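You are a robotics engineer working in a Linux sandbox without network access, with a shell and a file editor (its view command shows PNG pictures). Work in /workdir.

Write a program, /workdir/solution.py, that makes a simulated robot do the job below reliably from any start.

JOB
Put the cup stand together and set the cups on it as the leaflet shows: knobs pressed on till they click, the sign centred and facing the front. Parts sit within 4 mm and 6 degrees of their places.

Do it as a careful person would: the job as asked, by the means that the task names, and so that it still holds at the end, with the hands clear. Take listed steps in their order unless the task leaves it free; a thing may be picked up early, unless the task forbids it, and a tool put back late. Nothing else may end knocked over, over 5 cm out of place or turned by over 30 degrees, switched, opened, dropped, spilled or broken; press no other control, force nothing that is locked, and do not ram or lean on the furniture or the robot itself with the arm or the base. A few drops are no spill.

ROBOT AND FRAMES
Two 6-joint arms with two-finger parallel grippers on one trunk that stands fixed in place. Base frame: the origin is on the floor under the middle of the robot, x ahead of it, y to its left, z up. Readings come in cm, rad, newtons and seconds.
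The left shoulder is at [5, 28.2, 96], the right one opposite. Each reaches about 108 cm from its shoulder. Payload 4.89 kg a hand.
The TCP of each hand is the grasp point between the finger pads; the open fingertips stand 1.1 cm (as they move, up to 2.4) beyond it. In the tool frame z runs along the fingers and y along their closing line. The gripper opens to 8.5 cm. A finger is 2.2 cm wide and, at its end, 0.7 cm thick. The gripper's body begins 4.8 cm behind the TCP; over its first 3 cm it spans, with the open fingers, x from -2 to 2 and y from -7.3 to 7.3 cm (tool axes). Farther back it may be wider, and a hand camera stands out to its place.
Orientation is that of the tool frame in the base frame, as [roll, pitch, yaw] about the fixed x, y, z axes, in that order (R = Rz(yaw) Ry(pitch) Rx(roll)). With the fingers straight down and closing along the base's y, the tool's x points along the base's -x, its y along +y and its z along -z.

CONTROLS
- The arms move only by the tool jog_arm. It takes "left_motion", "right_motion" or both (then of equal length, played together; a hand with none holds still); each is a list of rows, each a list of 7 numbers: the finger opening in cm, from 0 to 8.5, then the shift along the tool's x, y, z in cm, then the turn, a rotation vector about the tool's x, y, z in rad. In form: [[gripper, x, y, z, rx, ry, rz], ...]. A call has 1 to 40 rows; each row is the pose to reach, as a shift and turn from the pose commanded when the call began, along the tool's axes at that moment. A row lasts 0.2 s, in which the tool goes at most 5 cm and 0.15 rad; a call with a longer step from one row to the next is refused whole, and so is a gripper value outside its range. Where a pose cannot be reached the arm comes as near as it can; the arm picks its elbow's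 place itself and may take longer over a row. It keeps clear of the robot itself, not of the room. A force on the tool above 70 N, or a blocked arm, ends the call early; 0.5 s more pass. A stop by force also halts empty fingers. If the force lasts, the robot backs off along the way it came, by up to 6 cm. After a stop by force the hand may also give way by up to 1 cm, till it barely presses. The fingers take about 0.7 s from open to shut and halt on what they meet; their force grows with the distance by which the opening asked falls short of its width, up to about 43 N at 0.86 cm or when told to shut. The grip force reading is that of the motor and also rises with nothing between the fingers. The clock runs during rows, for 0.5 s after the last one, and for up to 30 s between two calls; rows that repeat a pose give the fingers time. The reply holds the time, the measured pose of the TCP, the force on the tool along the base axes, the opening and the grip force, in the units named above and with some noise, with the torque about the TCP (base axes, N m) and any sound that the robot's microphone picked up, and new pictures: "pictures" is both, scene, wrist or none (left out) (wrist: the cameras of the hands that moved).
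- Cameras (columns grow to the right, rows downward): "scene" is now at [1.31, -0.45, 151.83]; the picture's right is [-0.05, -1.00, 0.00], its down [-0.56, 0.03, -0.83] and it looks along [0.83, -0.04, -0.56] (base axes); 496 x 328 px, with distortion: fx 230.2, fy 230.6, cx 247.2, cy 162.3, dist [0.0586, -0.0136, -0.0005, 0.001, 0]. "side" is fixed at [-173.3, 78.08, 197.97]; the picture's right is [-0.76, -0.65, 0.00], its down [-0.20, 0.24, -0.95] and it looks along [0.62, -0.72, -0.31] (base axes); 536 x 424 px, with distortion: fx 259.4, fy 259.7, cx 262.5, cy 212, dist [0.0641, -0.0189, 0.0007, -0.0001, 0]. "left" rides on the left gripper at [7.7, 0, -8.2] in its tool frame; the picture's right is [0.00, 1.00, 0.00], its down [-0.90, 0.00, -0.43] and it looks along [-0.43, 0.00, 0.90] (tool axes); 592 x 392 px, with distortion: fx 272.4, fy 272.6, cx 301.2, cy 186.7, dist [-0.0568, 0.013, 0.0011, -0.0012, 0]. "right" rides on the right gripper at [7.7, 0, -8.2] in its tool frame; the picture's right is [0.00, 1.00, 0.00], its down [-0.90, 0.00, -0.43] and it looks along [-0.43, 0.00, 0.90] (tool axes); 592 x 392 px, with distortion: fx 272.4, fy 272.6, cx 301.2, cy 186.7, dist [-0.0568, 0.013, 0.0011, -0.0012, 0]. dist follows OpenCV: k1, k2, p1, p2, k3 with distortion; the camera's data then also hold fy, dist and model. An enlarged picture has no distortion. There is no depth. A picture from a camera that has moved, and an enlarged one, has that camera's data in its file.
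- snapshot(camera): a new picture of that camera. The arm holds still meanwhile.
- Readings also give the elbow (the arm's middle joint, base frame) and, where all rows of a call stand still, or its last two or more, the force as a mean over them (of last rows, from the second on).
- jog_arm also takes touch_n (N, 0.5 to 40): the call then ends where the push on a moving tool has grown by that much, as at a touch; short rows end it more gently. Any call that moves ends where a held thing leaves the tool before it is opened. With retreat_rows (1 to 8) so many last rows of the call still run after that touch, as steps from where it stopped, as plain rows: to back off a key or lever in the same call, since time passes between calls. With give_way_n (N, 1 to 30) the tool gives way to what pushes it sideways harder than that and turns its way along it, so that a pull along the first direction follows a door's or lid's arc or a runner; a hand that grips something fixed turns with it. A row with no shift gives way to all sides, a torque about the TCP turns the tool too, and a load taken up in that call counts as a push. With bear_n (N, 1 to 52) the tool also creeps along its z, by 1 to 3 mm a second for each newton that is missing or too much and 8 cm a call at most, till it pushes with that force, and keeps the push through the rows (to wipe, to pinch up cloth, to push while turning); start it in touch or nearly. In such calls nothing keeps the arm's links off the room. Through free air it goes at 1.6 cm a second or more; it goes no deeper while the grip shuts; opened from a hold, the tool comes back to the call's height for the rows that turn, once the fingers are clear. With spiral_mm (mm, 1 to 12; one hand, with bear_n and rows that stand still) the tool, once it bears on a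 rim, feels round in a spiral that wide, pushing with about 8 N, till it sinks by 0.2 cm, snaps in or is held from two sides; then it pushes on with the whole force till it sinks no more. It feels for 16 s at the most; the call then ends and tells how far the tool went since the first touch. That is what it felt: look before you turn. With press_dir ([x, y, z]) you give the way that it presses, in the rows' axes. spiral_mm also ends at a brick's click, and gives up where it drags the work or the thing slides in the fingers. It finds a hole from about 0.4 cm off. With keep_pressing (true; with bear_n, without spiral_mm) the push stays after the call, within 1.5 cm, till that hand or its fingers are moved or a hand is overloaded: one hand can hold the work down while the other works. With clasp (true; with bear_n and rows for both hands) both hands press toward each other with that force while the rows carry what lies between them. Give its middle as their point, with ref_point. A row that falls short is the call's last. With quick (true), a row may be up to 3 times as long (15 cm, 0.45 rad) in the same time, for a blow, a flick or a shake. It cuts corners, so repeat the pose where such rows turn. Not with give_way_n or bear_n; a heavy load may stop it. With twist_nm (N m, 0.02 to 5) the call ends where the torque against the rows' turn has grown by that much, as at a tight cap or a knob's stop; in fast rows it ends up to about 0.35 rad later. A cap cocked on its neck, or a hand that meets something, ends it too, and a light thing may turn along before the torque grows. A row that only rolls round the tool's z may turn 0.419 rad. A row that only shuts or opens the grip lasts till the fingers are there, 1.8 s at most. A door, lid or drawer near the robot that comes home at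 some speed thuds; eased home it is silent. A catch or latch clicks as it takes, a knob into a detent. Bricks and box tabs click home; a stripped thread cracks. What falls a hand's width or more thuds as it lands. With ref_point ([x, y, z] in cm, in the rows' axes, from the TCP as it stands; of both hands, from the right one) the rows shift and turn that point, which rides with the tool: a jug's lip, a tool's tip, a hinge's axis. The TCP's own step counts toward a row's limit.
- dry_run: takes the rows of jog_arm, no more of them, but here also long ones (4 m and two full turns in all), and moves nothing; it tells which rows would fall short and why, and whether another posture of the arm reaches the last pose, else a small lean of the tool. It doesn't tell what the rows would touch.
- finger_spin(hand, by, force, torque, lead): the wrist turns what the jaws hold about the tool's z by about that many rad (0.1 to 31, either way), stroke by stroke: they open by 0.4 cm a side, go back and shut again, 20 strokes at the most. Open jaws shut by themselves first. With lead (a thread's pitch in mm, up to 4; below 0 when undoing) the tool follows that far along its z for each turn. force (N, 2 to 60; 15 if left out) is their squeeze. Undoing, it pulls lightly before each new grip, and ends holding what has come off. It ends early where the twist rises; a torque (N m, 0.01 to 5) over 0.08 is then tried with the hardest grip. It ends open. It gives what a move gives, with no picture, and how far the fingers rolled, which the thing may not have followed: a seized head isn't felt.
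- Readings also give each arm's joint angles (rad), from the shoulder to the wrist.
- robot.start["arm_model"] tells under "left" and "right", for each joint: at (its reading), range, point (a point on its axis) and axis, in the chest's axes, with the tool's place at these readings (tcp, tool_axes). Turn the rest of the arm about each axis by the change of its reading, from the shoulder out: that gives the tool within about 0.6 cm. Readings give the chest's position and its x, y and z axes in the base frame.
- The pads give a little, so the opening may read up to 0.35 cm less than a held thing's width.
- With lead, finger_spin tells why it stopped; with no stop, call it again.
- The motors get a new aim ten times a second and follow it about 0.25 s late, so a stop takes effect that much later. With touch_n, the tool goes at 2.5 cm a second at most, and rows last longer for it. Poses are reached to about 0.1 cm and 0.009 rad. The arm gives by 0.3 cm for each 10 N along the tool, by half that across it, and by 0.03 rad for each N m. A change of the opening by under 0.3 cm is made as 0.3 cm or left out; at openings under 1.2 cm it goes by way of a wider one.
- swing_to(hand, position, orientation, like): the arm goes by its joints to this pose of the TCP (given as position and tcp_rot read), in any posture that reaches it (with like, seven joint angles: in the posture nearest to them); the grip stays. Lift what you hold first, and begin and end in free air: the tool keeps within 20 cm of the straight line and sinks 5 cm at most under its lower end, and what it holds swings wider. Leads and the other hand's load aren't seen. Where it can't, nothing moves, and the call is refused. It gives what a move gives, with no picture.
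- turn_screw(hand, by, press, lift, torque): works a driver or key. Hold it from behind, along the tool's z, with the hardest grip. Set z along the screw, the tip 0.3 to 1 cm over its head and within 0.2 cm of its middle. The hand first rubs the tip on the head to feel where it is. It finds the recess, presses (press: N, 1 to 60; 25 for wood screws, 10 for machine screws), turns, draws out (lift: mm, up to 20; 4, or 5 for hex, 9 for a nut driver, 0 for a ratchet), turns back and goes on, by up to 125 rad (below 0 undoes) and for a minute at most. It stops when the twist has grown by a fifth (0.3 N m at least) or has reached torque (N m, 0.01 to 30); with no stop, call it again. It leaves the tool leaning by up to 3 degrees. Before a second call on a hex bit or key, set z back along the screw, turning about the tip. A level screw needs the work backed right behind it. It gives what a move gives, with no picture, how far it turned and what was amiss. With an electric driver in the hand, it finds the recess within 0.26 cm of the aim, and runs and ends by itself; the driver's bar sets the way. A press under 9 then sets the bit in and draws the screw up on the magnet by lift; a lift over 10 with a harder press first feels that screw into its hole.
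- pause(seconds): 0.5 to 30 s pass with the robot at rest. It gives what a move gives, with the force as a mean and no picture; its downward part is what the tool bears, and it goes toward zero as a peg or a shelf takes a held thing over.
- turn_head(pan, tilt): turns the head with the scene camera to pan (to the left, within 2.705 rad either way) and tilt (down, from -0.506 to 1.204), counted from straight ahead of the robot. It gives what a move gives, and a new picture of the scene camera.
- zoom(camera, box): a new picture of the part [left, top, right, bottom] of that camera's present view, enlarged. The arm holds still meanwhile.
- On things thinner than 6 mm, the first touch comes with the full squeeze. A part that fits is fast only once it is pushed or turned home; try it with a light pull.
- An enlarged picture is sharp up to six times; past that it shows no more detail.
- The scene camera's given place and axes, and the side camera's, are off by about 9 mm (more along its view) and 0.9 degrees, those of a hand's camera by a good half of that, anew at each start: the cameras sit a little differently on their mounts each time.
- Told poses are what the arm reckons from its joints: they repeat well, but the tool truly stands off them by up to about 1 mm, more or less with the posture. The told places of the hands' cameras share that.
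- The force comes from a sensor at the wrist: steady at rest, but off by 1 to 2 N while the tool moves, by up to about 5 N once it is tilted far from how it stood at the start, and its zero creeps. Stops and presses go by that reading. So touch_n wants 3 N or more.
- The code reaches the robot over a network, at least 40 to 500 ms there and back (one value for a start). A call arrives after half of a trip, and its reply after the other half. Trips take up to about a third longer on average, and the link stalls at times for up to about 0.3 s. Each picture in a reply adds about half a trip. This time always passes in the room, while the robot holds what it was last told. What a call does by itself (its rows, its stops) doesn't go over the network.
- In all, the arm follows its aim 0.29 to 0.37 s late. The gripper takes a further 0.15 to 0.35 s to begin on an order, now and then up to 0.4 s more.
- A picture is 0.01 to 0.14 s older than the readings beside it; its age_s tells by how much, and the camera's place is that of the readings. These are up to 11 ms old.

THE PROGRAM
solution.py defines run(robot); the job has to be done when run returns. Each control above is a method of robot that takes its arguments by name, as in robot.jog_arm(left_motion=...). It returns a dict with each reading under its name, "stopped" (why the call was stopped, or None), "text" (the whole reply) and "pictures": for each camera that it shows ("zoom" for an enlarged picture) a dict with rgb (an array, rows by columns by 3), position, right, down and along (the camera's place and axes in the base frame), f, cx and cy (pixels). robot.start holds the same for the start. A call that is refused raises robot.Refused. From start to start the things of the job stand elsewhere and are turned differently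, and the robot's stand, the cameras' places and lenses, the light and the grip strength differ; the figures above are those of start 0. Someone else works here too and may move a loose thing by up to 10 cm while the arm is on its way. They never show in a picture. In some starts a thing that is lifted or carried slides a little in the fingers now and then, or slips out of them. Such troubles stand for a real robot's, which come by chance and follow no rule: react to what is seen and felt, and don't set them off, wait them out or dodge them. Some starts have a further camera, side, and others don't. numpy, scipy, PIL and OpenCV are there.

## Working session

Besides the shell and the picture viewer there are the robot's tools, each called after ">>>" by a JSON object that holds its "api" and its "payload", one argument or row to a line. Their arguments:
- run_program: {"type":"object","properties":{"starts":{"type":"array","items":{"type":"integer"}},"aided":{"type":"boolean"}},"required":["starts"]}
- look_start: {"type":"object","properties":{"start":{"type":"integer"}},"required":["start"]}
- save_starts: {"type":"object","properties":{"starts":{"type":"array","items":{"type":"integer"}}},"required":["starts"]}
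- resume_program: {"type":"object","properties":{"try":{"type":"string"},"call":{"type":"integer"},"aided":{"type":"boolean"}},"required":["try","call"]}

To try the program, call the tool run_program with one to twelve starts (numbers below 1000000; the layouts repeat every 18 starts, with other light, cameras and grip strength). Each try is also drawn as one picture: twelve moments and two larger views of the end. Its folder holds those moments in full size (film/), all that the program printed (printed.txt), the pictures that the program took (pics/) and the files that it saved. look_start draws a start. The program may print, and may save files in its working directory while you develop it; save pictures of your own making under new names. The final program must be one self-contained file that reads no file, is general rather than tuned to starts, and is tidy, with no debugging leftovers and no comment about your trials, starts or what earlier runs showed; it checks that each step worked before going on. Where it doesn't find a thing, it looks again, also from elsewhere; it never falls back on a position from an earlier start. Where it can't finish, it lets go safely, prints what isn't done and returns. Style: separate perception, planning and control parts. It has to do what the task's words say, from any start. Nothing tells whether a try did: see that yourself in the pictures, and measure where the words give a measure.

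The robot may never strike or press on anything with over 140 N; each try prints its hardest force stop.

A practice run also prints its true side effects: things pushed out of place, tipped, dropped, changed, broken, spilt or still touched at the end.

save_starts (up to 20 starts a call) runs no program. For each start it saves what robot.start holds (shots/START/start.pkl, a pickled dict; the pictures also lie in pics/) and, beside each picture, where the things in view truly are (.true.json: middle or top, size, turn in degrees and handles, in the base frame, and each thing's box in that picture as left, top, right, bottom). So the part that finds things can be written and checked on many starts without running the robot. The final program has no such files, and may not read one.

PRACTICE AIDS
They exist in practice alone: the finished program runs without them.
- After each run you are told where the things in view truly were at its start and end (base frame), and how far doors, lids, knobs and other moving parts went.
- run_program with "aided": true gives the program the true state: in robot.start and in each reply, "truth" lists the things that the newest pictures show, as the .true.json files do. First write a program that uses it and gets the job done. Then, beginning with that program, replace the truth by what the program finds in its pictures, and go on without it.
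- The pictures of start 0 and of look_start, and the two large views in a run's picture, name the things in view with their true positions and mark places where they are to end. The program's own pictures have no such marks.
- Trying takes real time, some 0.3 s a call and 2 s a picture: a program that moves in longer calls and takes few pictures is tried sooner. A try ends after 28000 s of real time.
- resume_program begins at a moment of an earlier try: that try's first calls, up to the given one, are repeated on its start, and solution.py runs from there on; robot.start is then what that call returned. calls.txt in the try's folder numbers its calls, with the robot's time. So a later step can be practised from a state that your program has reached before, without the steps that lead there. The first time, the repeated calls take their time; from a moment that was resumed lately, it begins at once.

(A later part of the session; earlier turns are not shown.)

```bash
cd /workdir/dev && wc -l src/*.py && cat src/h_job.py
```

```text
   331 src/a_geometry.py
   190 src/b_parts.py
    61 src/c_picture.py
   128 src/d1_fit.py
   196 src/d2_search.py
    89 src/d2z_swarm.py
   416 src/d3_scene.py
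   164 src/e_arm.py
   429 src/f1_grips.py
    46 src/f2_views.py
   116 src/g_control.py
   470 src/h_job.py
  2636 total


# =============================================================================
# THE JOB
# =============================================================================

TRIES = 8
LOOK_HEIGHT = 4.5
LOW = 17.0


class Job:
    def __init__(self, robot):
        self.hands = [Hand(robot, side) for side in ("left", "right")]
        self.scene, self.missed = Scene(0.0), None

    def do(self):
        """Fills the first empty seat, again and again.  After a setback it frees the hands and looks anew."""
        tries, trouble = collections.Counter(), None
        while True:
            seat = next(iter(self.scene.empty_seats()), None)
            tries[seat] += 1
            if tries[seat] > TRIES:
                raise trouble or Setback("the work does not get on")
            try:
                if not self.scene.things:
                    self.survey(tries[seat])
                elif trouble or not seat:
                    self.free_hands()
                    self.look_again(tries[seat])
                seat, trouble = next(iter(self.scene.empty_seats()), None), None
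                if not seat:
                    return
                self.fill(seat)
            except Setback as setback:
                trouble = setback

    def finish(self):
        """Leaves both hands empty and clear, as far as that can be done."""
        self.free_hands()
        for hand in self.hands:
            with contextlib.suppress(Setback):
                self.rest(hand)

    # ---- Getting about ----

    def other(self, hand):
        return self.hands[hand is self.hands[0]]

    def nearest(self, thing):
        return min(self.hands, key=lambda hand: norm(hand.arm.shoulder - thing.middle()))

    def go(self, hand, goal):
        """Takes a free way to the goal, and feels its way on the last stretch down among the things."""
        body, other = hand.body(), self.other(hand)
        obstacles = self.scene.obstacles(hand.load) + other.arm.solid(other.pose, other.body())
        route = hand.arm.route(hand.pose, goal, body, obstacles, *((2, self.scene.hazard) if hand.load else (4,)))
        if route is None:
            raise Setback("there is no free way")
        route, descent = [hand.pose] + route, []
        while (len(route) > 1 and route[-1][2, 3] < route[-2][2, 3] - 0.3
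               and body.moved(route[-1]).corners()[:, 2].min() < self.scene.height + LOW):
            descent.insert(0, route.pop())
        if route[1:] and not hand.follow(route[1:]) or descent and not hand.follow(descent, touch_n=2.5 * TOUCH):
            raise Setback(hand.stopped)
        if norm(hand.pose[:3, 3] - goal[:3, 3]) > 1:
            raise Setback("the arm fell short")

    def rest(self, hand):
        if apart(hand.pose, rest_pose(hand.arm)) > 1:
            self.go(hand, rest_pose(hand.arm))

    def travel(self, hand, goal):
        self.rest(self.other(hand))
        self.go(hand, goal)

    def free_hands(self):
        for hand, step in itertools.product(self.hands, (self.put_back, self.lay_down)):
            with contextlib.suppress(Setback):
                step(hand)

    # ---- Looking ----

    def look_at(self, hand, point, yaw, distance, tilt, points=None):
        floor = max(thing.corners()[:, 2].max() for thing in self.scene.things) + 2
        self.travel(hand, view_pose(hand.arm, point, yaw, distance, tilt, floor))
        return hand.picture(points)

    def survey(self, attempt):
        """Finds the table and all that is on it, and calibrates the hands' cameras on the base."""
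        pictures, albums = [], []
        for hand in self.hands:
            hand.mount = np.eye(4)
            hand.rise(SAFE_HEIGHT - 2 - hand.pose[2, 3], 4.0)
            for place in survey_poses(hand.arm, attempt):
                hand.move(place, 4.0)
                pictures.append(hand.picture())
            hand.move(rest_pose(hand.arm), 4.0)
        scene = self.scene = Scene(table_height(pictures))
        for hand in self.hands:
            albums.append([picture for picture in pictures if picture.hand is hand])
            hand.table_tint = table_tint(albums[-1], scene.height)
        survey = Survey(pictures, scene.height)
        scene.table = survey.table_outline()
        for scene.base in base_sightings(survey, scene):
            if calibrate(scene.base, [album + self.look_round_base(album[0].hand, attempt) for album in albums]):
                break
        else:
            raise Setback("the base was not found")
        scene.height, scene.centre, scene.things = scene.base.pose[2, 3], scene.base.pose[:2, 3].copy(), [scene.base]
        survey = Survey(pictures, scene.height)
        scene.table = survey.table_outline()
        scene.leaflet = find_leaflet(survey, scene)
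        find_kit(survey, scene)
        scene.bare = survey.bare_table() | covered(Solid.union(thing.solid().grown(2.5) for thing in scene.things))
        self.search(pictures)

    def look_round_base(self, hand, attempt):
        base, pictures = self.scene.base, []
        for view in base_views(attempt):
            hand.move(view_pose(hand.arm, base.pose[:3, 3], *view, self.scene.height + 24), 4.0)
            pictures.append(hand.picture(base.corners()))
        hand.move(rest_pose(hand.arm), 4.0)
        return pictures

    def look_again(self, attempt):
        pictures = []
        for hand in self.hands:
            for place in survey_poses(hand.arm, attempt):
                self.travel(hand, place)
                pictures.append(hand.picture())
        refresh(self.scene, pictures)
        self.search(pictures)

    def search(self, pictures):
        """Looks, from more and more places, for the parts that are missing, and takes a look at the sign's face and ends."""
        scene = self.scene
        for hand in (None, *self.hands):
            if hand and any(missing(scene, seat) for seat in scene.seats):
                views = search_views(hand.arm, np.append(scene.centre, scene.height))
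                pictures = pictures + [self.look_at(hand, *view) for view in views]
            for seat in scene.seats:
                if missing(scene, seat) and seat is next(s for s in scene.seats if s.name == seat.name):
                    self.find_strays(Survey(pictures, scene.height), seat)
        for sign in scene.others(*scene.stand()):
            if sign.shape is SIGN:
                picture = self.look_at(self.nearest(sign), sign.middle(), 0, 34, 0.5, sign.solid().grown(1.5).corners())
                face_print(sign, picture)
                track(scene, [sign], [picture], ON_TABLE, 0.5, guesses=nudges(sign))

    def find_strays(self, survey, seat):
        """Takes a close look at each place where the pictures may show a missing part for the seat."""
        scene = self.scene
        for shape in PACKED:
            find_packed(survey, scene, shape)
        for thing in stray_sightings(survey, scene, seat)[:missing(scene, seat) + 2] if missing(scene, seat) else []:
            around = thing.solid().grown(3.0).corners()
            pictures = [self.look_at(self.nearest(thing), thing.middle(), *view, around) for view in CHECK_VIEWS]
            if identify(scene, thing, pictures):
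                scene.things.append(thing)
            if not missing(scene, seat):
                break

    # ---- Handling a part ----

    def take(self, transfer):
        hand, thing, grip = transfer.hand, transfer.thing, transfer.grip
        hand.grip = grip.opening
        self.travel(hand, hand.arm.drawn_in(shift(z=LOOK_HEIGHT) @ transfer.start @ grip.pose))
        if not find_again(self.scene, thing, hand.picture(thing.corners())):
            if thing.shape not in PACKED_DEPTH or thing is self.missed:
                self.scene.forget(thing)
            self.missed = thing
            raise Setback(f"the {thing.name} is not where it was")
        thing.pose = transfer.start = like_pose(thing.shape, thing.pose, transfer.start)
        self.grasp(transfer, shift(z=3.0) @ thing.pose @ grip.pose)

    def grasp(self, transfer, approach):
        hand, thing, grip = transfer.hand, transfer.thing, transfer.grip
        hand.transfer = transfer
        hand.move(approach, 1.0)
        if not hand.move(thing.pose @ grip.pose, 0.5, touch_n=TOUCH):
            raise Setback(f"the fingers met something beside the {thing.name}")
        hand.set_fingers(0)
        if not hand.holds():
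            raise Setback(f"the fingers missed the {thing.name}")
        hand.load, hand.hold = thing, inverse(grip.pose)

    def lift(self, hand):
        if not hand.rise(lift_out(hand.load), 0.5) or not hand.holds():
            raise Setback(f"the {hand.load.name} did not come up")

    def check_hold(self, hand, pictures):
        """Measures how the part lies in the fingers.  False if the pictures do not tell."""
        if not hand.holds():
            raise Setback(f"the {hand.load.name} has left the fingers")
        found = track_load(self.scene, hand.load, pictures, hand.pads())
        hand.hold = inverse(hand.pose) @ hand.load.pose
        return found

    def let_go(self, hand, way=UP):
        opening, hand.load, hand.transfer = hand.transfer.grip.opening, None, None
        hand.set_fingers(opening)
        hand.move(hand.arm.drawn_in(shift(*LOOK_HEIGHT * way) @ hand.pose, 0.5), 1.0)

    def hand_over(self, transfer):
        """Passes the load to the other hand."""
        giver, thing, taker, grip = transfer.hand, transfer.thing, transfer.onward.hand, transfer.onward.grip
        self.travel(giver, transfer.goal @ transfer.grip.pose)
        taker.grip = grip.opening
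        self.go(taker, thing.pose @ grip.pose @ shift(z=-7.0))
        self.check_hold(giver, [hand.picture(thing.corners()) for hand in self.hands])
        try:
            self.grasp(transfer.onward, thing.pose @ grip.pose @ shift(z=-5.0))
        finally:
            leaver = giver if taker.load else taker
            self.let_go(leaver, -leaver.pose[:3, 2])

    def lower(self, hand, home, depth):
        """Lowers the load, with care at the rim of a hollow so deep, until it rests.  Tells how far above home."""
        def proud():
            return hand.pose[2, 3] - home[2, 3]

        free = hand.sink(proud() - depth - 0.3) and hand.creep(proud() - max(depth - 0.5, 0)) and hand.sink(proud() + HOVER)
        if free or not hand.holds():
            raise Setback(f"the {hand.load.name} found nothing to rest on")
        return proud()

    def feel_in(self, hand, home, depth):
        """Feels about for the hollow until the load rests at home, or well below where it rested on the rim."""
        spots, heights = pecks(home), {}
        while spots:
            spot = spots.pop(0)
            hand.settle(shift(*spot, hand.pose[2, 3] - home[2, 3]) @ home)
            heights[spot] = self.lower(hand, home, depth)
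            rim = max(heights.values())
            inside = [tried for tried, height in heights.items()
                      if height < np.clip(rim - depth / 2, 0.1 + depth / 4, 0.8 * depth) or abs(rim - depth - height) < 0.12]
            if spot in inside:
                return True
            hand.rise(0.3 + depth * (abs(heights[spot] - depth) > 0.2), 0.4)
            spots = inside + spots
        return False

    def push_in(self, hand, home, depth):
        """Lowers the load until it rests, feels round in a spiral if that is on a rim, and presses it down.

        The sign may end higher than home, as it may have slid in the fingers unseen.
        """
        def proud():
            return hand.pose[2, 3] - home[2, 3]

        if hand.sink(proud() + HOVER) or not hand.holds():
            raise Setback(f"the {hand.load.name} found nothing to rest on")
        if proud() > depth - 0.25:
            hand.press(10, spiral_mm=3)
        if proud() > 0.3:
            hand.press(12, 1.0)
        return proud() < (0.85 if hand.load.shape is SIGN else 0.45) * depth

    def set_in(self, hand, home, depth):
        return (self.feel_in if hand.load.shape in (SIDE, POST, CUP) else self.push_in)(hand, home, depth)

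    def put_down(self, hand, place, depth=0.0):
        """Sets the load down at the place, which may lie so deep in a hollow."""
        thing = hand.load
        self.travel(hand, shift(z=depth + HOVER) @ place @ inverse(hand.hold))
        self.check_hold(hand, [hand.picture(thing.corners())])
        home = place @ inverse(hand.hold)
        hand.settle(shift(z=depth + HOVER) @ home)
        if thing.shape in PACKED_DEPTH and depth:
            down = self.set_in(hand, home, depth)
        else:
            down = not hand.sink(depth + HOVER + 0.5) and hand.pose[2, 3] < home[2, 3] + 1.0
        if not down:
            raise Setback(f"the {thing.name} cannot be set down")
        self.let_go(hand)
        thing.pose = place

    def put_back(self, hand):
        """Opens a hand that has lost its part; a part that it still holds well goes back to where it came from."""
        if hand.load:
            hand.set_fingers(0)
            if hand.holds():
                hand.rise(3.0)
                self.put_down(hand, hand.transfer.start, socket_depth(hand.load))
            if not hand.load or hand.opening > 0.3:
                return
            self.scene.forget(hand.load)
        if hand.transfer:
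            self.let_go(hand)

    def lay_down(self, hand):
        """Lowers what the hand holds, on a free spot if it can, and eases the fingers open.  How it lies is yet to be seen."""
        if hand.load:
            with contextlib.suppress(Setback):
                self.travel(hand, plan_laying(self.scene, hand))
            self.scene.forget(hand.load)
            drop = hand.load.corners()[:, 2].min() - self.scene.height + 1.0
            hand.move(shift(z=-drop) @ hand.pose, 0.3, touch_n=TOUCH)
            hand.set_fingers(max(hand.opening, hand.transfer.grip.width) + 0.3)
            self.let_go(hand)

    def set_aside(self, transfer):
        hand, thing = transfer.hand, transfer.thing
        self.take(transfer)
        self.lift(hand)
        self.put_down(hand, transfer.goal)
        if not find_again(self.scene, thing, hand.picture(thing.corners())):
            self.scene.forget(thing)
            raise Setback(f"the {thing.name} is not where it was put")

    def snatch(self, things):
        """Gets one of these parts out of its awkward place, if it can.  Either way they are to be looked for anew."""
        transfer = next(filter(None, (plan_snatch(self.scene, self.hands, thing) for thing in things)), None)
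        if transfer:
            self.take(transfer)
            self.lift(transfer.hand)
            self.lay_down(transfer.hand)
        for thing in things:
            self.scene.forget(thing)
        raise Setback(f"a {things[0].name} lies where it cannot be taken well")

    # ---- The base ----

    def place_base(self):
        scene = self.scene
        site = plan_site(scene, self.hands)
        later = scene.foreseen(site, scene.steps[2][-1])
        for knob in sorted(scene.loose(scene.steps[2][-1]), key=lambda thing: thing.pose[0, 3]):
            if knob in in_the_way(scene, site) or taking_cost(later, self.hands, knob, knob.pose) > 6:
                transfer = plan_parking(scene, self.hands, knob, swept(scene.base, site), later)
                if transfer:
                    self.set_aside(transfer)
                elif knob in in_the_way(scene, site):
                    self.snatch([knob])
        if misfit(scene.base, site) < (0.5, 0.03):
            return
        transfer = plan_slide(scene, self.hands, site)
        if not transfer:
            raise Setback("the base cannot be slid")
        hand = transfer.hand
        self.take(transfer)
        hand.follow([place @ inverse(hand.hold) for place in slide(scene.base.pose, site, 0.6)[1:]])
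        self.let_go(hand)
        scene.base.pose = site
        pictures = [self.look_at(hand, site[:3, 3], *view) for view in base_views()[:2]]
        if not relocate(scene, [scene.base], Survey(pictures, scene.height)) or misfit(scene.base, site)[0] > 1.5:
            raise Setback("the base is not where it was slid")

    # ---- Filling a seat ----

    def fill(self, seat):
        """Fills the seat, or takes one step toward that.  What lies loose on the stand is dealt with first."""
        scene = self.scene
        if missing(scene, seat):
            raise Setback(f"a {seat.name} was not found")
        riders = scene.riders()
        if not riders and scene.stand() == [scene.base]:
            self.place_base()
        things = [thing for thing in scene.loose(seat) if thing in riders or not riders]
        transfer = things and plan_seat(scene, self.hands, seat, things)
        if transfer:
            return self.bring(transfer, seat)
        detours = [plan_stopover(scene, self.hands, thing, seat) for thing in things]
        detours += [plan_parking(scene, self.hands, thing, Solid.of(), scene) for thing in riders if not things]
        if any(detours):
            return self.set_aside(min(filter(None, detours), key=lambda transfer: transfer.cost))
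        self.snatch(things or riders)

    def bring(self, transfer, seat):
        self.take(transfer)
        self.lift(transfer.hand)
        if transfer.onward:
            self.hand_over(transfer)
            transfer = transfer.onward
        hand, thing = transfer.hand, transfer.thing
        above = shift(z=seat.depth + HOVER) @ transfer.goal
        self.travel(hand, above @ inverse(hand.hold))
        for _ in range(3):
            if not self.line_up(hand, seat):
                self.look_from_higher(hand, seat)
            if self.insert(hand, seat):
                break
        else:
            raise Setback(f"the {seat.name} does not go in")
        self.let_go(hand)
        thing.pose = like_pose(seat.shape, self.scene.place_of(seat), thing.pose)
        if seat.shape is KNOB and not hand.sounds:
            self.scene.forget(thing)
            raise Setback("a knob did not click")
        if seat.shape is not KNOB and not self.sits_well(hand, seat, thing):
            raise Setback(f"the {seat.name} is not seen to sit well")
        seat.part = thing

    def aim(self, hand, seat, height=0.0):
        """The tool's pose at which the held part would be so high over its seat."""
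        place = self.scene.place_of(seat) @ shift(z=height)
        return like_pose(seat.shape, place, hand.load.pose) @ inverse(hand.hold)

    def measure(self, hand, seat, spread=SETTLED, slack=0.4):
        """Sees in one picture how the part lies in the fingers and where the stand is.  False if it does not tell."""
        scene, place = self.scene, self.scene.place_of(seat)
        around = np.vstack([hand.load.corners(), Solid.of(((-4, 4), (-4, 4), (-2, 0))).moved(place).corners()])
        pictures = [hand.picture(around)]
        return self.check_hold(hand, pictures) and track(scene, scene.stand(), pictures, spread, slack, place)

    def line_up(self, hand, seat):
        """Brings the held part to just above its seat.  False if the pictures are of no help in that."""
        for _ in range(3):
            if not self.measure(hand, seat):
                return False
            goal = self.aim(hand, seat, seat.depth + HOVER)
            off, angle = misfit(hand.load, goal @ hand.hold)
            if off > 3.5:
                raise Setback(f"the {seat.name} is not held where it was meant to be")
            hand.settle(goal)
            if off < 0.3 and angle < 0.04:
                break
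        return True

    def look_from_higher(self, hand, seat):
        self.go(hand, hand.arm.drawn_in(self.aim(hand, seat, seat.depth + HOVER + 6)))
        if not self.measure(hand, seat, ON_TABLE, 0.8):
            raise Setback(f"the {seat.name} and its seat cannot be made out")
        self.go(hand, self.aim(hand, seat, seat.depth + HOVER))

    def insert(self, hand, seat):
        """Lowers the part into its seat and presses it home.  False, with the part lifted again, if it does not go in."""
        home, hand.sounds = self.aim(hand, seat), ""
        done = self.set_in(hand, home, seat.depth)
        proud = hand.pose[2, 3] - home[2, 3]
        if not done:
            hand.rise(seat.depth + HOVER - proud, 0.4)
        elif seat.shape is KNOB:
            for force in (20, 35, 52):
                if not hand.sounds:
                    hand.press(force, 1.4)
        elif seat.shape is not CUP and proud > 0.15:
            hand.press(12, 1.0)
        return done

    def sits_well(self, hand, seat, thing):
        """Looks at the part, from one place after another, until it is seen to sit well."""
        scene, pictures = self.scene, []
        points = np.vstack([thing.corners(), Solid.of(((-7, 7), (-7, 7), (0, 0))).moved(thing.pose).corners()])
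        for view in CHECK_VIEWS:
            pictures.append(self.look_at(hand, points.mean(0), *view, points))
            if seat.shape in (POST, SIGN) and len(pictures) < 2 or not track(scene, scene.stand(), pictures, ON_TABLE, 1.0):
                continue
            place = thing.pose = like_pose(seat.shape, scene.place_of(seat), thing.pose)
            guesses = {CUP: tilts(thing, 0.14), SIGN: nudges(thing)}.get(seat.shape, [])
            if track(scene, [thing], pictures, IN_SEAT, 0.5, guesses=guesses) and is_seated(seat, place, thing):
                thing.pose = thing.pose if seat.shape in (POST, SIGN) else place
                return True
        if not identify(scene, thing, pictures):
            scene.forget(thing)
        return False


def run(robot):
    job = Job(robot)
    try:
        job.do()
    except Setback as setback:
        print(f"Stopped, because {setback}.")
    job.finish()
    undone = collections.Counter(seat.name for seat in job.scene.empty_seats())
    if undone:
        print("Not in place:", ", ".join(f"{count} x {name}" for name, count in undone.items()))
```

```bash
cd /workdir/dev && cat src/d3_scene.py
```

```text
# ---- What is known of the room ----


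class Scene:
    """The table, the base, the other things on it and the parts that are in their seats."""

    def __init__(self, height):
        self.height = height
        self.table = self.bare = self.centre = self.base = self.leaflet = None
        self.things, self.last_seen = [], {}
        self.steps = leaflet_steps()
        self.seats = [seat for step in self.steps for seat in step]

    def stand(self):
        return [self.base] + [seat.part for seat in self.seats if seat.part]

    def empty_seats(self):
        return [seat for seat in self.seats if not seat.part]

    def place_of(self, seat):
        """The seat's pose in the room.  The sign's follows the slots, as the posts have some play."""
        place = self.base.pose @ seat.pose
        slots = [apply(inverse(place) @ thing.pose, (0, 0, 18.5)) for thing in self.stand() if thing.shape is POST]
        if seat.shape is SIGN and len(slots) == 2:
            (x0, y0, _), (x1, y1, _) = slots
            return place @ upright(0, (y0 + y1) / 2, 0, math.atan((y1 - y0) / (x1 - x0)))
        return place

    def others(self, *left_out):
        return [thing for thing in self.things if thing not in left_out]

    def packed_with(self, rack):
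        """A rack or holder and the parts that stand in it."""
        return [rack] + [thing for thing in self.others(rack) if rack.solid().contains(thing.pose[None, :3, 3])[0]]

    def forget(self, thing):
        self.things, self.last_seen[thing.name] = [self.base] + self.others(self.base, thing), thing.pose
        for seat in self.seats:
            seat.part = None if seat.part is thing else seat.part

    def with_only(self, *things):
        scene = copy.copy(self)
        scene.things = list(things)
        return scene

    def foreseen(self, site, seat):
        """The scene as it will be when the base is at the site and it is this seat's turn."""
        earlier = self.seats[:self.seats.index(seat)]
        used_up = {other.shape for other in earlier} - {seat.shape}
        return self.with_only(Thing(BASE, site), *[Thing(other.shape, site @ other.pose) for other in earlier],
                              *[thing for thing in self.others(*self.stand()) if thing.shape not in used_up])

    def loose(self, seat):
        """The parts that could go into the seat."""
        return [thing for thing in self.others(*self.stand()) if (thing.shape, thing.colour) == (seat.shape, seat.colour)]

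    def berths(self, part):
        """The free places in the rack, in the holder and on the stand that are made for such a part."""
        places = [thing.pose @ place for thing in self.things for shape, place in PACKED.get(thing.shape, [])
                  if shape is part.shape] + [self.place_of(seat) for seat in self.seats if seat.shape is part.shape]
        twins = [thing for thing in self.others(part) if thing.shape is part.shape]
        return [place for place in places if all(misfit(twin, place)[0] > 1.5 for twin in twins)]

    def riders(self):
        """The loose parts that lie on the stand."""
        room = Solid.of(((-13.2, 13.2), (-11.4, 11.4), (0, 30))).moved(self.base.pose)
        return [thing for thing in self.others(*self.stand()) if thing.shape in FALLEN and thing.solid().gap(room) < 0]

    def inset(self, points):
        """How far inside the table's outline the points lie."""
        start, way = self.table, unit(np.roll(self.table, -1, 0) - self.table)
        return ((points[..., None, :2] - start) * way[:, ::-1] * (-1, 1)).sum(-1).min(-1)

    def hazard(self, points):
        """How bad it would be if a part fell from these points: the higher and the nearer to the table's edge, the worse."""
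        height = points[..., 2] - self.height
        return 0.008 * height ** 2 + 0.5 * np.maximum(5 + height / 2 - self.inset(points), 0)

    def furniture(self):
        """The table, the leaflet, and the chest that stands back from the table's right front corner."""
        front, right = self.table.min(0)
        solid = Solid.of(((front, 140), (right, 140), (self.height - 5, self.height)),
                         ((front + 26, 140), (right - 100, right - 3.5), (0, self.height + 22)),
                         ((front + 23, 140), (right - 100, right - 17), (0, self.height + 22)))
        return solid + self.leaflet.solid() if self.leaflet else solid

    def obstacles(self, *left_out):
        return Solid.union([self.furniture()] + [thing.solid() for thing in self.others(*left_out)])

    def open_area(self, *left_out):
        """The cells of the table, round the base, on which no known thing stands."""
        area = (self.inset(GRID) > 0.5) & (np.linalg.norm(GRID - self.centre, axis=2) < 62) & (GRID[..., 0] < 120)
        if self.leaflet:
            area &= ~covered(Solid.of(((-23, 23), (-3, 50), (0, 1))).moved(self.leaflet.pose))
        return area & ~covered(Solid.union(thing.solid() for thing in self.others(*left_out)).grown(0.6))

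    def floors(self):
        """The levels over the table on which a part may have come to lie, each with its cells."""
        floors = {0.0: self.open_area(*self.things)}
        for thing in self.things:
            if thing.shape in (BASE, SHELF, RACK):
                level = round(2 * (thing.corners()[:, 2].max() - self.height)) / 2
                floors[level] = floors.get(level, False) | covered(thing.solid().grown(1.0))
        return floors


def base_sightings(survey, scene):
    """Where the base may be, the likeliest first.  The cameras are not calibrated yet, so its turn is left open."""
    def merit(candidate):
        score, place = candidate
        bases = [Thing(BASE, place @ upright(0, 0, 0, yaw)) for yaw in (0, QUARTER)]
        return score * max(sum(fit([base], [picture], (2, 2, 1, 0, 0, 0.1), 2.0).support for picture in survey.pictures)
                           for base in bases)

    candidates = survey.candidates([Thing(BASE, np.eye(4))], scene.inset(GRID) > 5, 2)
    return [Thing(BASE, place) for _, place in sorted(candidates, key=merit, reverse=True)]


def base_guesses(base, pictures):
    """Poses near that of the base for a range of table heights, the likeliest first."""
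    survey, near = Survey(pictures, base.pose[2, 3]), np.linalg.norm(GRID - base.pose[:2, 3], axis=2) < 8
    guesses = [(score, place @ shift(z=lift - 0.7)) for lift in range(-3, 5)
               for score, place in survey.candidates([Thing(BASE, shift(z=lift))], near, 1)]
    return [place for _, place in sorted(guesses, key=lambda guess: -guess[0])]


def poses_round(place):
    """The pose itself, then poses a little off it to each side, and the same a quarter turn on."""
    steps = 1.5 * np.vstack([np.zeros(3), np.eye(3), -np.eye(3)])
    return [shift(*step) @ place @ upright(0, 0, 0, yaw) for yaw in (0, QUARTER) for step in steps]


def calibrate(base, albums):
    """Finds both the base and each camera's place on its hand, from a list of pictures by each.  False if it cannot."""
    def adjust(pictures, height_spread, slacks):
        hand = pictures[0].hand
        for slack in slacks:
            match = fit([base], pictures, (2, 2, height_spread, 0, 0, 0.2), slack,
                        mount_spread=(0.6,) * 3 + (0.012,) * 3, pads=slack < 0.4)
            hand.mount, base.pose = hand.mount @ match.mount, match.motion @ base.pose
        return match.support

    def try_out(pictures, guesses):
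        hand, tries = pictures[0].hand, []
        for guess in guesses:
            hand.mount, base.pose = np.eye(4), guess
            for slacks in ((1.6, 0.5), (0.5,), (0.5,)):
                tries.append((adjust(pictures, 2.0, slacks), hand.mount, base.pose))
                base.pose = base.pose @ upright(0, 0, 0, math.pi)
            if max(entry[0] for entry in tries) > CLEAR_FIT:
                break
        support, hand.mount, base.pose = max(tries, key=lambda entry: entry[0])
        return support > CLEAR_FIT

    first, second = albums
    first[0].hand.mount = second[0].hand.mount = np.eye(4)
    if not try_out(first, base_guesses(base, first + second)):
        try_out(first, poses_round(base.pose))
    adjust(first, 2.0, [0.3])
    place = base.pose
    if adjust(second, 2.0, (1.6, 0.5)) < CLEAR_FIT:
        try_out(second, poses_round(place)[:7])
    adjust(second, 2.0, [0.3])
    base.pose = shift(z=(place[2, 3] - base.pose[2, 3]) / 2) @ base.pose
    return min([adjust(album, 0, [0.3]) for album in albums]) > 0.8


def find_leaflet(survey, scene):
    near = np.linalg.norm(GRID - scene.base.pose[:2, 3], axis=2) < 32
    score, place = survey.candidates([Thing(LEAFLET_FOOT, np.eye(4))], near, 1)[0]
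    if score > 0.25:
        return Thing(LEAFLET, place @ upright(0, 0, 0, 0 if place[0, 1] > 0 else math.pi))


def find_packed(survey, scene, shape):
    """Adds to the scene the rack or the holder, if it still lacks it, and the parts that stand in it."""
    if not any(thing.shape is shape for thing in scene.things):
        group = [Thing(shape, np.eye(4))] + [Thing(*entry) for entry in PACKED[shape]]
        for _, things in survey.find(group, scene.open_area()):
            scene.things += things
    survey.look_past([thing for thing in scene.things if thing.shape in (SIDE, POST, SIGN)])


def find_upright(survey, scene, shape):
    """Adds to the scene the parts of this shape that stand upright on the table."""
    for seat in (step[0] for step in scene.steps if step[0].shape is shape):
        for _, things in survey.find([Thing(shape, np.eye(4), seat.colour)], scene.open_area(), missing(scene, seat)):
            scene.things += things


def find_kit(survey, scene):
    """Adds to the scene what is laid out on the table.  The shelves come early, lest one be taken for the holder."""
    for shape in (RACK, SHELF, HOLDER, CUP, KNOB):
        (find_packed if shape in PACKED else find_upright)(survey, scene, shape)


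def missing(scene, seat):
    """How many parts of the seat's kind are not accounted for."""
    return sum(other.name == seat.name and not other.part for other in scene.seats) - len(scene.loose(seat))


def distinct(sightings, gap):
    """Of scores and things, the best first, those that are not near a better one."""
    kept = []
    for score, thing in sorted(sightings, key=lambda sighting: -sighting[0]):
        if all(norm(thing.middle() - other.middle()) > gap for _, other in kept):
            kept.append((score, thing))
    return kept


def level_guesses(survey, scene, kind, near):
    """Scores and poses of such a part lying level, whichever way up and on whatever floor."""
    for level, cells in scene.floors().items():
        survey.look_past([thing for thing in scene.things if set(made_of(thing)) & set(made_of(kind, True))
                          or thing.corners()[:, 2].max() > scene.height + level + 3])
        for rest, area in itertools.product([resting(kind.shape)] + FALLEN[kind.shape], (near, ~near)):
            thing = kind.moved(shift(z=level) @ rest)
            for score, place in survey.candidates([thing], cells & area, 2):
                if score > FAINTEST_SIGHTING:
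                    yield score * (1 if area is near else 0.4), thing.moved(place)


def stray_sightings(survey, scene, seat):
    """Where a missing part for the seat may be; the likeliest first."""
    kind = Thing(seat.shape, np.eye(4), seat.colour)
    origin = kind.moved(scene.last_seen.get(kind.name, scene.base.pose)).middle()
    near = np.linalg.norm(GRID - origin[:2], axis=2) < (24 if kind.name in scene.last_seen else 45)
    guesses, sightings = list(level_guesses(survey, scene, kind, near)), []
    if seat.shape.symmetry <= 2:
        allowed = (scene.bare & near).astype(np.uint8)
        guesses += distinct(Swarm(survey, scene.things, kind, cv2.dilate(allowed, np.ones((9, 9))) > 0).search(origin), 1.5)[:6]
    for score, thing in guesses:
        match = fit([thing], survey.pictures, FREE, 1.2, scene.things)
        sightings.append((score * match.support ** 2, thing.moved(match.motion)))
    for place in scene.berths(kind):
        match = fit([kind.moved(place)], survey.pictures, IN_SEAT, 0.8, scene.things)
        if match.good:
            sightings.append((match.support, kind.moved(match.motion @ place)))
    return [thing for _, thing in distinct([entry for entry in sightings if entry[0] > 0.03 and fits_in(scene, entry[1], 1.0)], 4)]


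def fits_in(scene, thing, tolerance):
    """Whether the thing could be there, given where the table and the other things are."""
    if any(misfit(thing, place)[0] < 1.5 for place in scene.berths(thing)):
        return True
    for other in scene.others(thing):
        hollowed = other.shape in (BASE, RACK, HOLDER)
        if other.solid().contains(thing.middle()[None])[0] if hollowed else thing.solid().gap(other.solid()) < -tolerance:
            return False
    return thing.corners()[:, 2].min() > scene.height - tolerance


def identify(scene, thing, pictures):
    """Works out from close pictures how a stray part lies.  False if it is not there."""
    pivot = shift(*thing.middle())
    if np.ptp(thing.shape.corners, axis=0).max() < 6:
        floor = upright(*pivot[:2, 3], thing.corners()[:, 2].min())
        rests = [resting(thing.shape, pitch=k * math.pi / 4) for k in (0, 1, 3)] + FALLEN[thing.shape]
        rests = [Thing(thing.shape, rest) for rest in rests]
        guesses = [floor @ upright(0, 0, 0, yaw) @ rest.pose @ inverse(thing.pose)
                   for rest in rests for yaw in yaws_of(rest, math.pi / 6)]
    else:
        flips = [half_turn(thing.shape, axis) for axis in range(3)]
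        if thing.shape is POST:
            flips += [flip @ upright(0, 0, 0, QUARTER) for flip in flips[1:]]
        guesses = [about(thing.pose, flip) for flip in flips if thing.shape is SHELF or (thing.pose @ flip)[2, 2] > -0.5]
        guesses += tilts(thing, 0.15) + nudges(thing)
    found = any([track(scene, [thing], pictures, FREE, slack, guesses=some) for slack, some in ((1.2, guesses), (0.3, []))])
    found = found and (thing.shape is KNOB or fit([thing], pictures, STEADY, 0.1, scene.others(thing)).support > 0.7)
    if thing.shape is SIGN and thing.is_fallen() and scene.last_seen.get(thing.name, thing.pose)[:, 0] @ thing.pose[:, 0] < 0:
        thing.pose = thing.pose @ half_turn(SIGN, 1)
    return found and fits_in(scene, thing, 0.5) and looks_like(thing, pictures)


def looks_like(thing, pictures):
    """Whether the pictures show the thing's material where it is."""
    shares = []
    for picture in pictures:
        chance = materials(picture)
        inside = picture.mask(thing.shape.screen.moved(thing.pose)) & ~picture.mask(picture.screen)
        shares += [sum(chance[name][inside].mean() for name in made_of(thing))] if inside.any() else []
    return max(shares, default=0) > 0.25


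# ---- Keeping up with what moves ----

STEADY = (0.02, 0.02, 0.02, 0.002, 0.002, 0.002)
SETTLED = (0.15, 0.15, 0, 0, 0, 0.006)
IN_SEAT = (0.3, 0.3, 0.3, 0.1, 0.1, 0.05)
HELD = (0.09, 0.1, 0.07, 0.004, 0.005, 0.004)
SLIPPED = (0.6, 0.1, 0.6, 0.006, 0.15, 0.006)


def track(scene, things, pictures, spread, slack, pivot=None, guesses=()):
    """Corrects the poses of things that move as one, trying each guessed motion too.  False if they are not found."""
    best, best_merit = None, 0.0
    for guess, bonus in [(np.eye(4), 0.02)] + [(guess, 0.0) for guess in guesses]:
        match = fit([thing.moved(guess) for thing in things], pictures, spread, slack, scene.others(*things), pivot)
        if match.good and match.merit + bonus > best_merit:
            best, best_merit = match.motion @ guess, match.merit + bonus
    for thing in things if best is not None else []:
        thing.pose = best @ thing.pose
    return best is not None


def find_again(scene, thing, picture):
    """Corrects a thing's pose from just above it.  Seen so, edge on, the sign's ends are too faint to go by."""
    before = thing.pose
    found = track(scene, [thing], [picture], ON_TABLE, 0.8, guesses=nudges(thing) * (thing.shape is SHELF))
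    if thing.shape is SIGN and not thing.is_fallen():
        thing.pose = thing.pose @ shift((inverse(thing.pose) @ before)[0, 3])
    return found


def slips(shape):
    """The ways in which the part may have moved between the pads, each with its spread and its unlikelihood.

    The hand's camera sees the sign edge on, so it can tell only how far that one is off to the side.
    """
    if shape is SIGN:
        return [((0, aside, 0, 0, 0, 0), HELD, abs(aside) / 3) for aside in (0, -0.15, 0.15)]
    turns = [(0, swing) for swing in (0, -0.09, 0.09, -0.2, 0.2)] + [(-0.12, 0), (0.12, 0)] * (shape is CUP)
    downs = (0, 0.5, 1.0) + (1.6, 2.3) * (shape in (SIDE, POST))
    spread = np.maximum(SLIPPED, (0, 0, 0, 0.1 * (shape is CUP), 0, 0))
    return [((0,) * 6, HELD, 0.0)] + [((0, 0, down, cant, swing, 0), spread, 0.08 + 0.05 * down + 0.2 * math.hypot(cant, swing))
                                      for down in downs for cant, swing in turns]


def track_load(scene, thing, pictures, pads):
    """Corrects the pose of a thing in the fingers, whose pads touch it at that pose.  False if it is not found."""
    best, best_merit = None, 0.0
    guesses = [(about(pads, twist(slip)), spread, doubt) for slip, spread, doubt in slips(thing.shape)]
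    guesses += [(nudge, SLIPPED, 0.1) for nudge in nudges(thing) if thing.shape is SHELF]
    for guess, spread, doubt in guesses:
        match = fit([thing.moved(guess)], pictures, spread, 0.6, scene.others(thing), pads)
        if match.good and match.merit - doubt > best_merit:
            best, best_merit = match.motion @ guess, match.merit - doubt
    if best is not None:
        thing.pose = best @ thing.pose
    return best is not None


def relocate(scene, group, survey):
    """Follows a group of things that may have been pushed about, but not turned by much.  False if it is not found."""
    anchor = group[0].pose
    near = np.linalg.norm(GRID - anchor[:2, 3], axis=2) < 20
    yaws = yaw_of(anchor) + np.arange(-0.6, 0.61, 0.06)
    places = survey.candidates([thing.moved(inverse(anchor)) for thing in group], near, 2, yaws)
    guesses = [place @ inverse(anchor) for score, place in places if score > FAINTEST_SIGHTING]
    return track(scene, group, survey.pictures, ON_TABLE, 1.0, guesses=guesses)


def is_gone(scene, thing, pictures):
    """Whether the pictures show the thing's place without it."""
    match = fit([thing], pictures, (0.15, 0.15, 0.1, 0.01, 0.01, 0.01), 0.4, scene.others(thing))
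    return match.seen >= 10 and match.support < 0.42


def refresh(scene, pictures):
    """Brings the scene up to date: follows what is about in its place and forgets what is not."""
    survey = Survey(pictures, scene.height)
    groups = [scene.stand()] + [scene.packed_with(thing) for thing in scene.things if thing.shape in PACKED]
    for group in groups:
        relocate(scene, group, survey)
    held = [thing for group in groups for thing in group[1:] if thing.shape is not KNOB]
    for thing in held + scene.others(*itertools.chain(*groups)):
        followed = thing not in held and track(scene, [thing], pictures, ON_TABLE, 0.8, guesses=nudges(thing))
        if not followed and is_gone(scene, thing, pictures):
            scene.forget(thing)


def like_pose(shape, place, present):
    """Of the poses in which the part looks the same at that place, the one nearest to the present one."""
    spin = yaw_of(inverse(place) @ present)
    return place @ upright(0, 0, 0, spin if shape.symmetry > 2 else spin - wrap(spin, 2 * math.pi / shape.symmetry))


def misfit(thing, place):
    """How far the thing's middle is off from that place, and by what angle it is turned against it."""
    error = inverse(like_pose(thing.shape, place, thing.pose)) @ thing.pose
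    middle = apply(inverse(thing.pose), thing.middle())
    return norm(apply(error, middle) - middle), norm(turn_vector(error[:3, :3]))


def is_seated(seat, place, thing):
    off, angle = misfit(thing, place)
    return off < 0.3 and angle < 0.07 and lean_of(inverse(place) @ thing.pose) < seat.lean


def tilts(thing, angle):
    """Motions that lean the thing to four sides about its middle."""
    pivot = pose(thing.middle(), None if thing.is_fallen() else thing.pose[:3, :3])
    return [about(pivot, twist((0, 0, 0, x, y, 0))) for x, y in ((angle, 0), (-angle, 0), (0, angle), (0, -angle))]


def nudges(thing):
    """Motions that shift a long part along its length: its long edges fit there just as well."""
    steps = {SIGN: (0.6, 1.2), SHELF: np.arange(1.2, 10, 1.2)}.get(thing.shape, ())
    return [about(thing.pose, shift(way * step)) for step in steps for way in (-1, 1)]


def half_turn(shape, axis):
    """Half a turn about one of the part's own axes through its middle."""
    return about(shift(*Thing(shape, np.eye(4)).middle()), pose(rotation=turn(math.pi * np.eye(3)[axis])))


def face_print(sign, picture):
    """Turns the sign's pose about if the face that the picture shows is not what that pose makes it."""
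    side = np.sign(apply(inverse(sign.pose), picture.pose[:3, 3])[1])
    points = np.array([(x, 0.27 * side, z) for x in np.arange(-7, 7, 0.13) for z in np.arange(2, 3.6, 0.2)])
    share = face_shows(picture, sign, points, ["red", "dark wood"])
    if share is not None and (share > 0.08) == (side > 0):
        sign.pose = sign.pose @ half_turn(SIGN, 0 if sign.is_fallen() else 2)
    return share is not None
```

```bash
cd /workdir/dev && cat src/g_control.py; cat sub.py; cat mk.sh
```

```text
# =============================================================================
# CONTROL
# =============================================================================

TOUCH = 5.0
CREEP = 0.12
STILL = np.zeros(6)


class Setback(Exception):
    """A step did not work; it may be tried again after a new look."""


class Hand:
    """One arm with its gripper and its camera."""

    def __init__(self, robot, side):
        self.robot, self.side, self.arm = robot, side, Arm(side)
        self.lens = robot.start["pictures"][side]
        self.grip = WIDE
        self.mount, self.table_tint = np.eye(4), None
        self.load = self.hold = self.transfer = None
        self.sounds = ""
        self.read(robot.start)

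    def read(self, reply):
        rotation = Rotation.from_euler("xyz", reply[f"{self.side}_tcp_rot"]).as_matrix()
        self.pose = pose(reply[f"{self.side}_position"], rotation)
        self.opening = reply[f"{self.side}_opening"]
        self.force, self.torque = (np.array(reply[f"{self.side}_wrist_{name}"]) for name in ("force", "torque"))
        self.stopped = reply.get("stopped")
        self.sounds += reply.get("heard") or ""
        if self.load:
            self.load.pose = self.pose @ self.hold

    def holds(self):
        """Whether the fingers stand as far apart as the part is wide.  They close further on a knob's rounded top."""
        give = 0.125 if self.transfer.thing.shape is KNOB else 0.4
        return -give < self.opening - self.transfer.grip.width < self.transfer.grip.leeway

    def pads(self):
        """The pose at which the pads touch what they hold."""
        return self.pose @ shift(z=fingertip(self.opening) - 0.6)

    def body(self):
        """The gripper and what it holds, in the tool's frame."""
        if self.load:
            return gripper(self.opening) + self.load.shape.solid.moved(self.hold)
        return gripper(self.opening) + fingers(self.grip)

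    def jog(self, rows, **options):
        rows = [[float(self.grip), *map(float, row)] for row in rows]
        try:
            self.read(self.robot.jog_arm(**{f"{self.side}_motion": rows}, pictures="none", **options))
        except self.robot.Refused as refusal:
            raise Setback(f"a move was refused: {refusal}") from refusal
        return not self.stopped

    def follow(self, poses, **options):
        """Goes through the poses, one to a row.  False if something stopped it."""
        poses = list(poses) + [poses[-1]] * (not options)
        while poses:
            rows = []
            while poses and len(rows) < 40 and (not rows or norm(rows[-1][3:]) < 2.4):
                step = inverse(self.pose) @ poses.pop(0)
                rows.append(np.append(step[:3, 3], turn_vector(step[:3, :3])))
            if not self.jog(rows, **options):
                return False
        return True

    def move(self, goal, step=2.0, **options):
        """Goes straight to the pose, so far in each row."""
        return self.follow(self.arm.glide(self.pose, goal, step), **options)

    def rise(self, height, step=1.0):
        return self.move(shift(z=height) @ self.pose, step)

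    def settle(self, goal):
        """Goes to a pose near by, and makes up for what the foot of the load then lacks."""
        for _ in range(3):
            self.move(goal, 0.3)
            if apart(self.pose @ self.hold, goal @ self.hold) < 0.035:
                break

    def sink(self, depth):
        """Goes straight down so far.  False if it met something first."""
        return depth < 0.05 or self.move(shift(z=-depth) @ self.pose, CREEP, touch_n=TOUCH)

    def creep(self, depth):
        """The same in small steps, to stop at a push that is too light to turn the load between the pads."""
        force, torque = self.force, self.torque
        for _ in range(round(depth / CREEP)):
            self.rise(-CREEP)
            if self.force[2] - force[2] > 4 or abs((self.torque - torque) @ self.pose[:3, 1]) > 0.22:
                return False
        return True

    def set_fingers(self, opening):
        self.grip = opening
        self.jog([STILL])

    def press(self, force, seconds=0.4, **options):
        """Bears straight down with that force."""
        down = [float(value) for value in -self.pose[2, :3]]
        self.jog([STILL] * round(seconds / 0.2), bear_n=force, press_dir=down, **options)

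    def picture(self, points=None):
        """A new picture from this hand's camera, enlarged around the points if there are any."""
        box = None if points is None else zoom_box(self.lens, self.pose @ CAMERA, points)
        if box:
            data = self.robot.zoom(camera=self.side, box=box)["pictures"]["zoom"]
        else:
            data = self.robot.snapshot(camera=self.side)["pictures"][self.side]
        return Picture(data, self)
def sub(p,*pairs):
    p='/workdir/dev/'+p; s=open(p).read()
    for a,b in pairs:
        assert s.count(a)>=1,(p,a)
        s=s.replace(a,b)
    open(p,'w').write(s)
def between(p,a,b,new):
    p='/workdir/dev/'+p; s=open(p).read(); i=s.index(a); j=s.index(b,i) if b else len(s)
    open(p,'w').write(s[:i]+new+s[j:])
#!/bin/bash
cd /workdir
if [ "$1" = final ]; then cat dev/src/*.py > solution.py; else cat dev/src/*.py dev/wrap.py $1 > solution.py; fi
python -m py_compile solution.py && python -m pyflakes solution.py 2>/dev/null | grep -v "imported but\|redefinition" | head; wc -l solution.py
```

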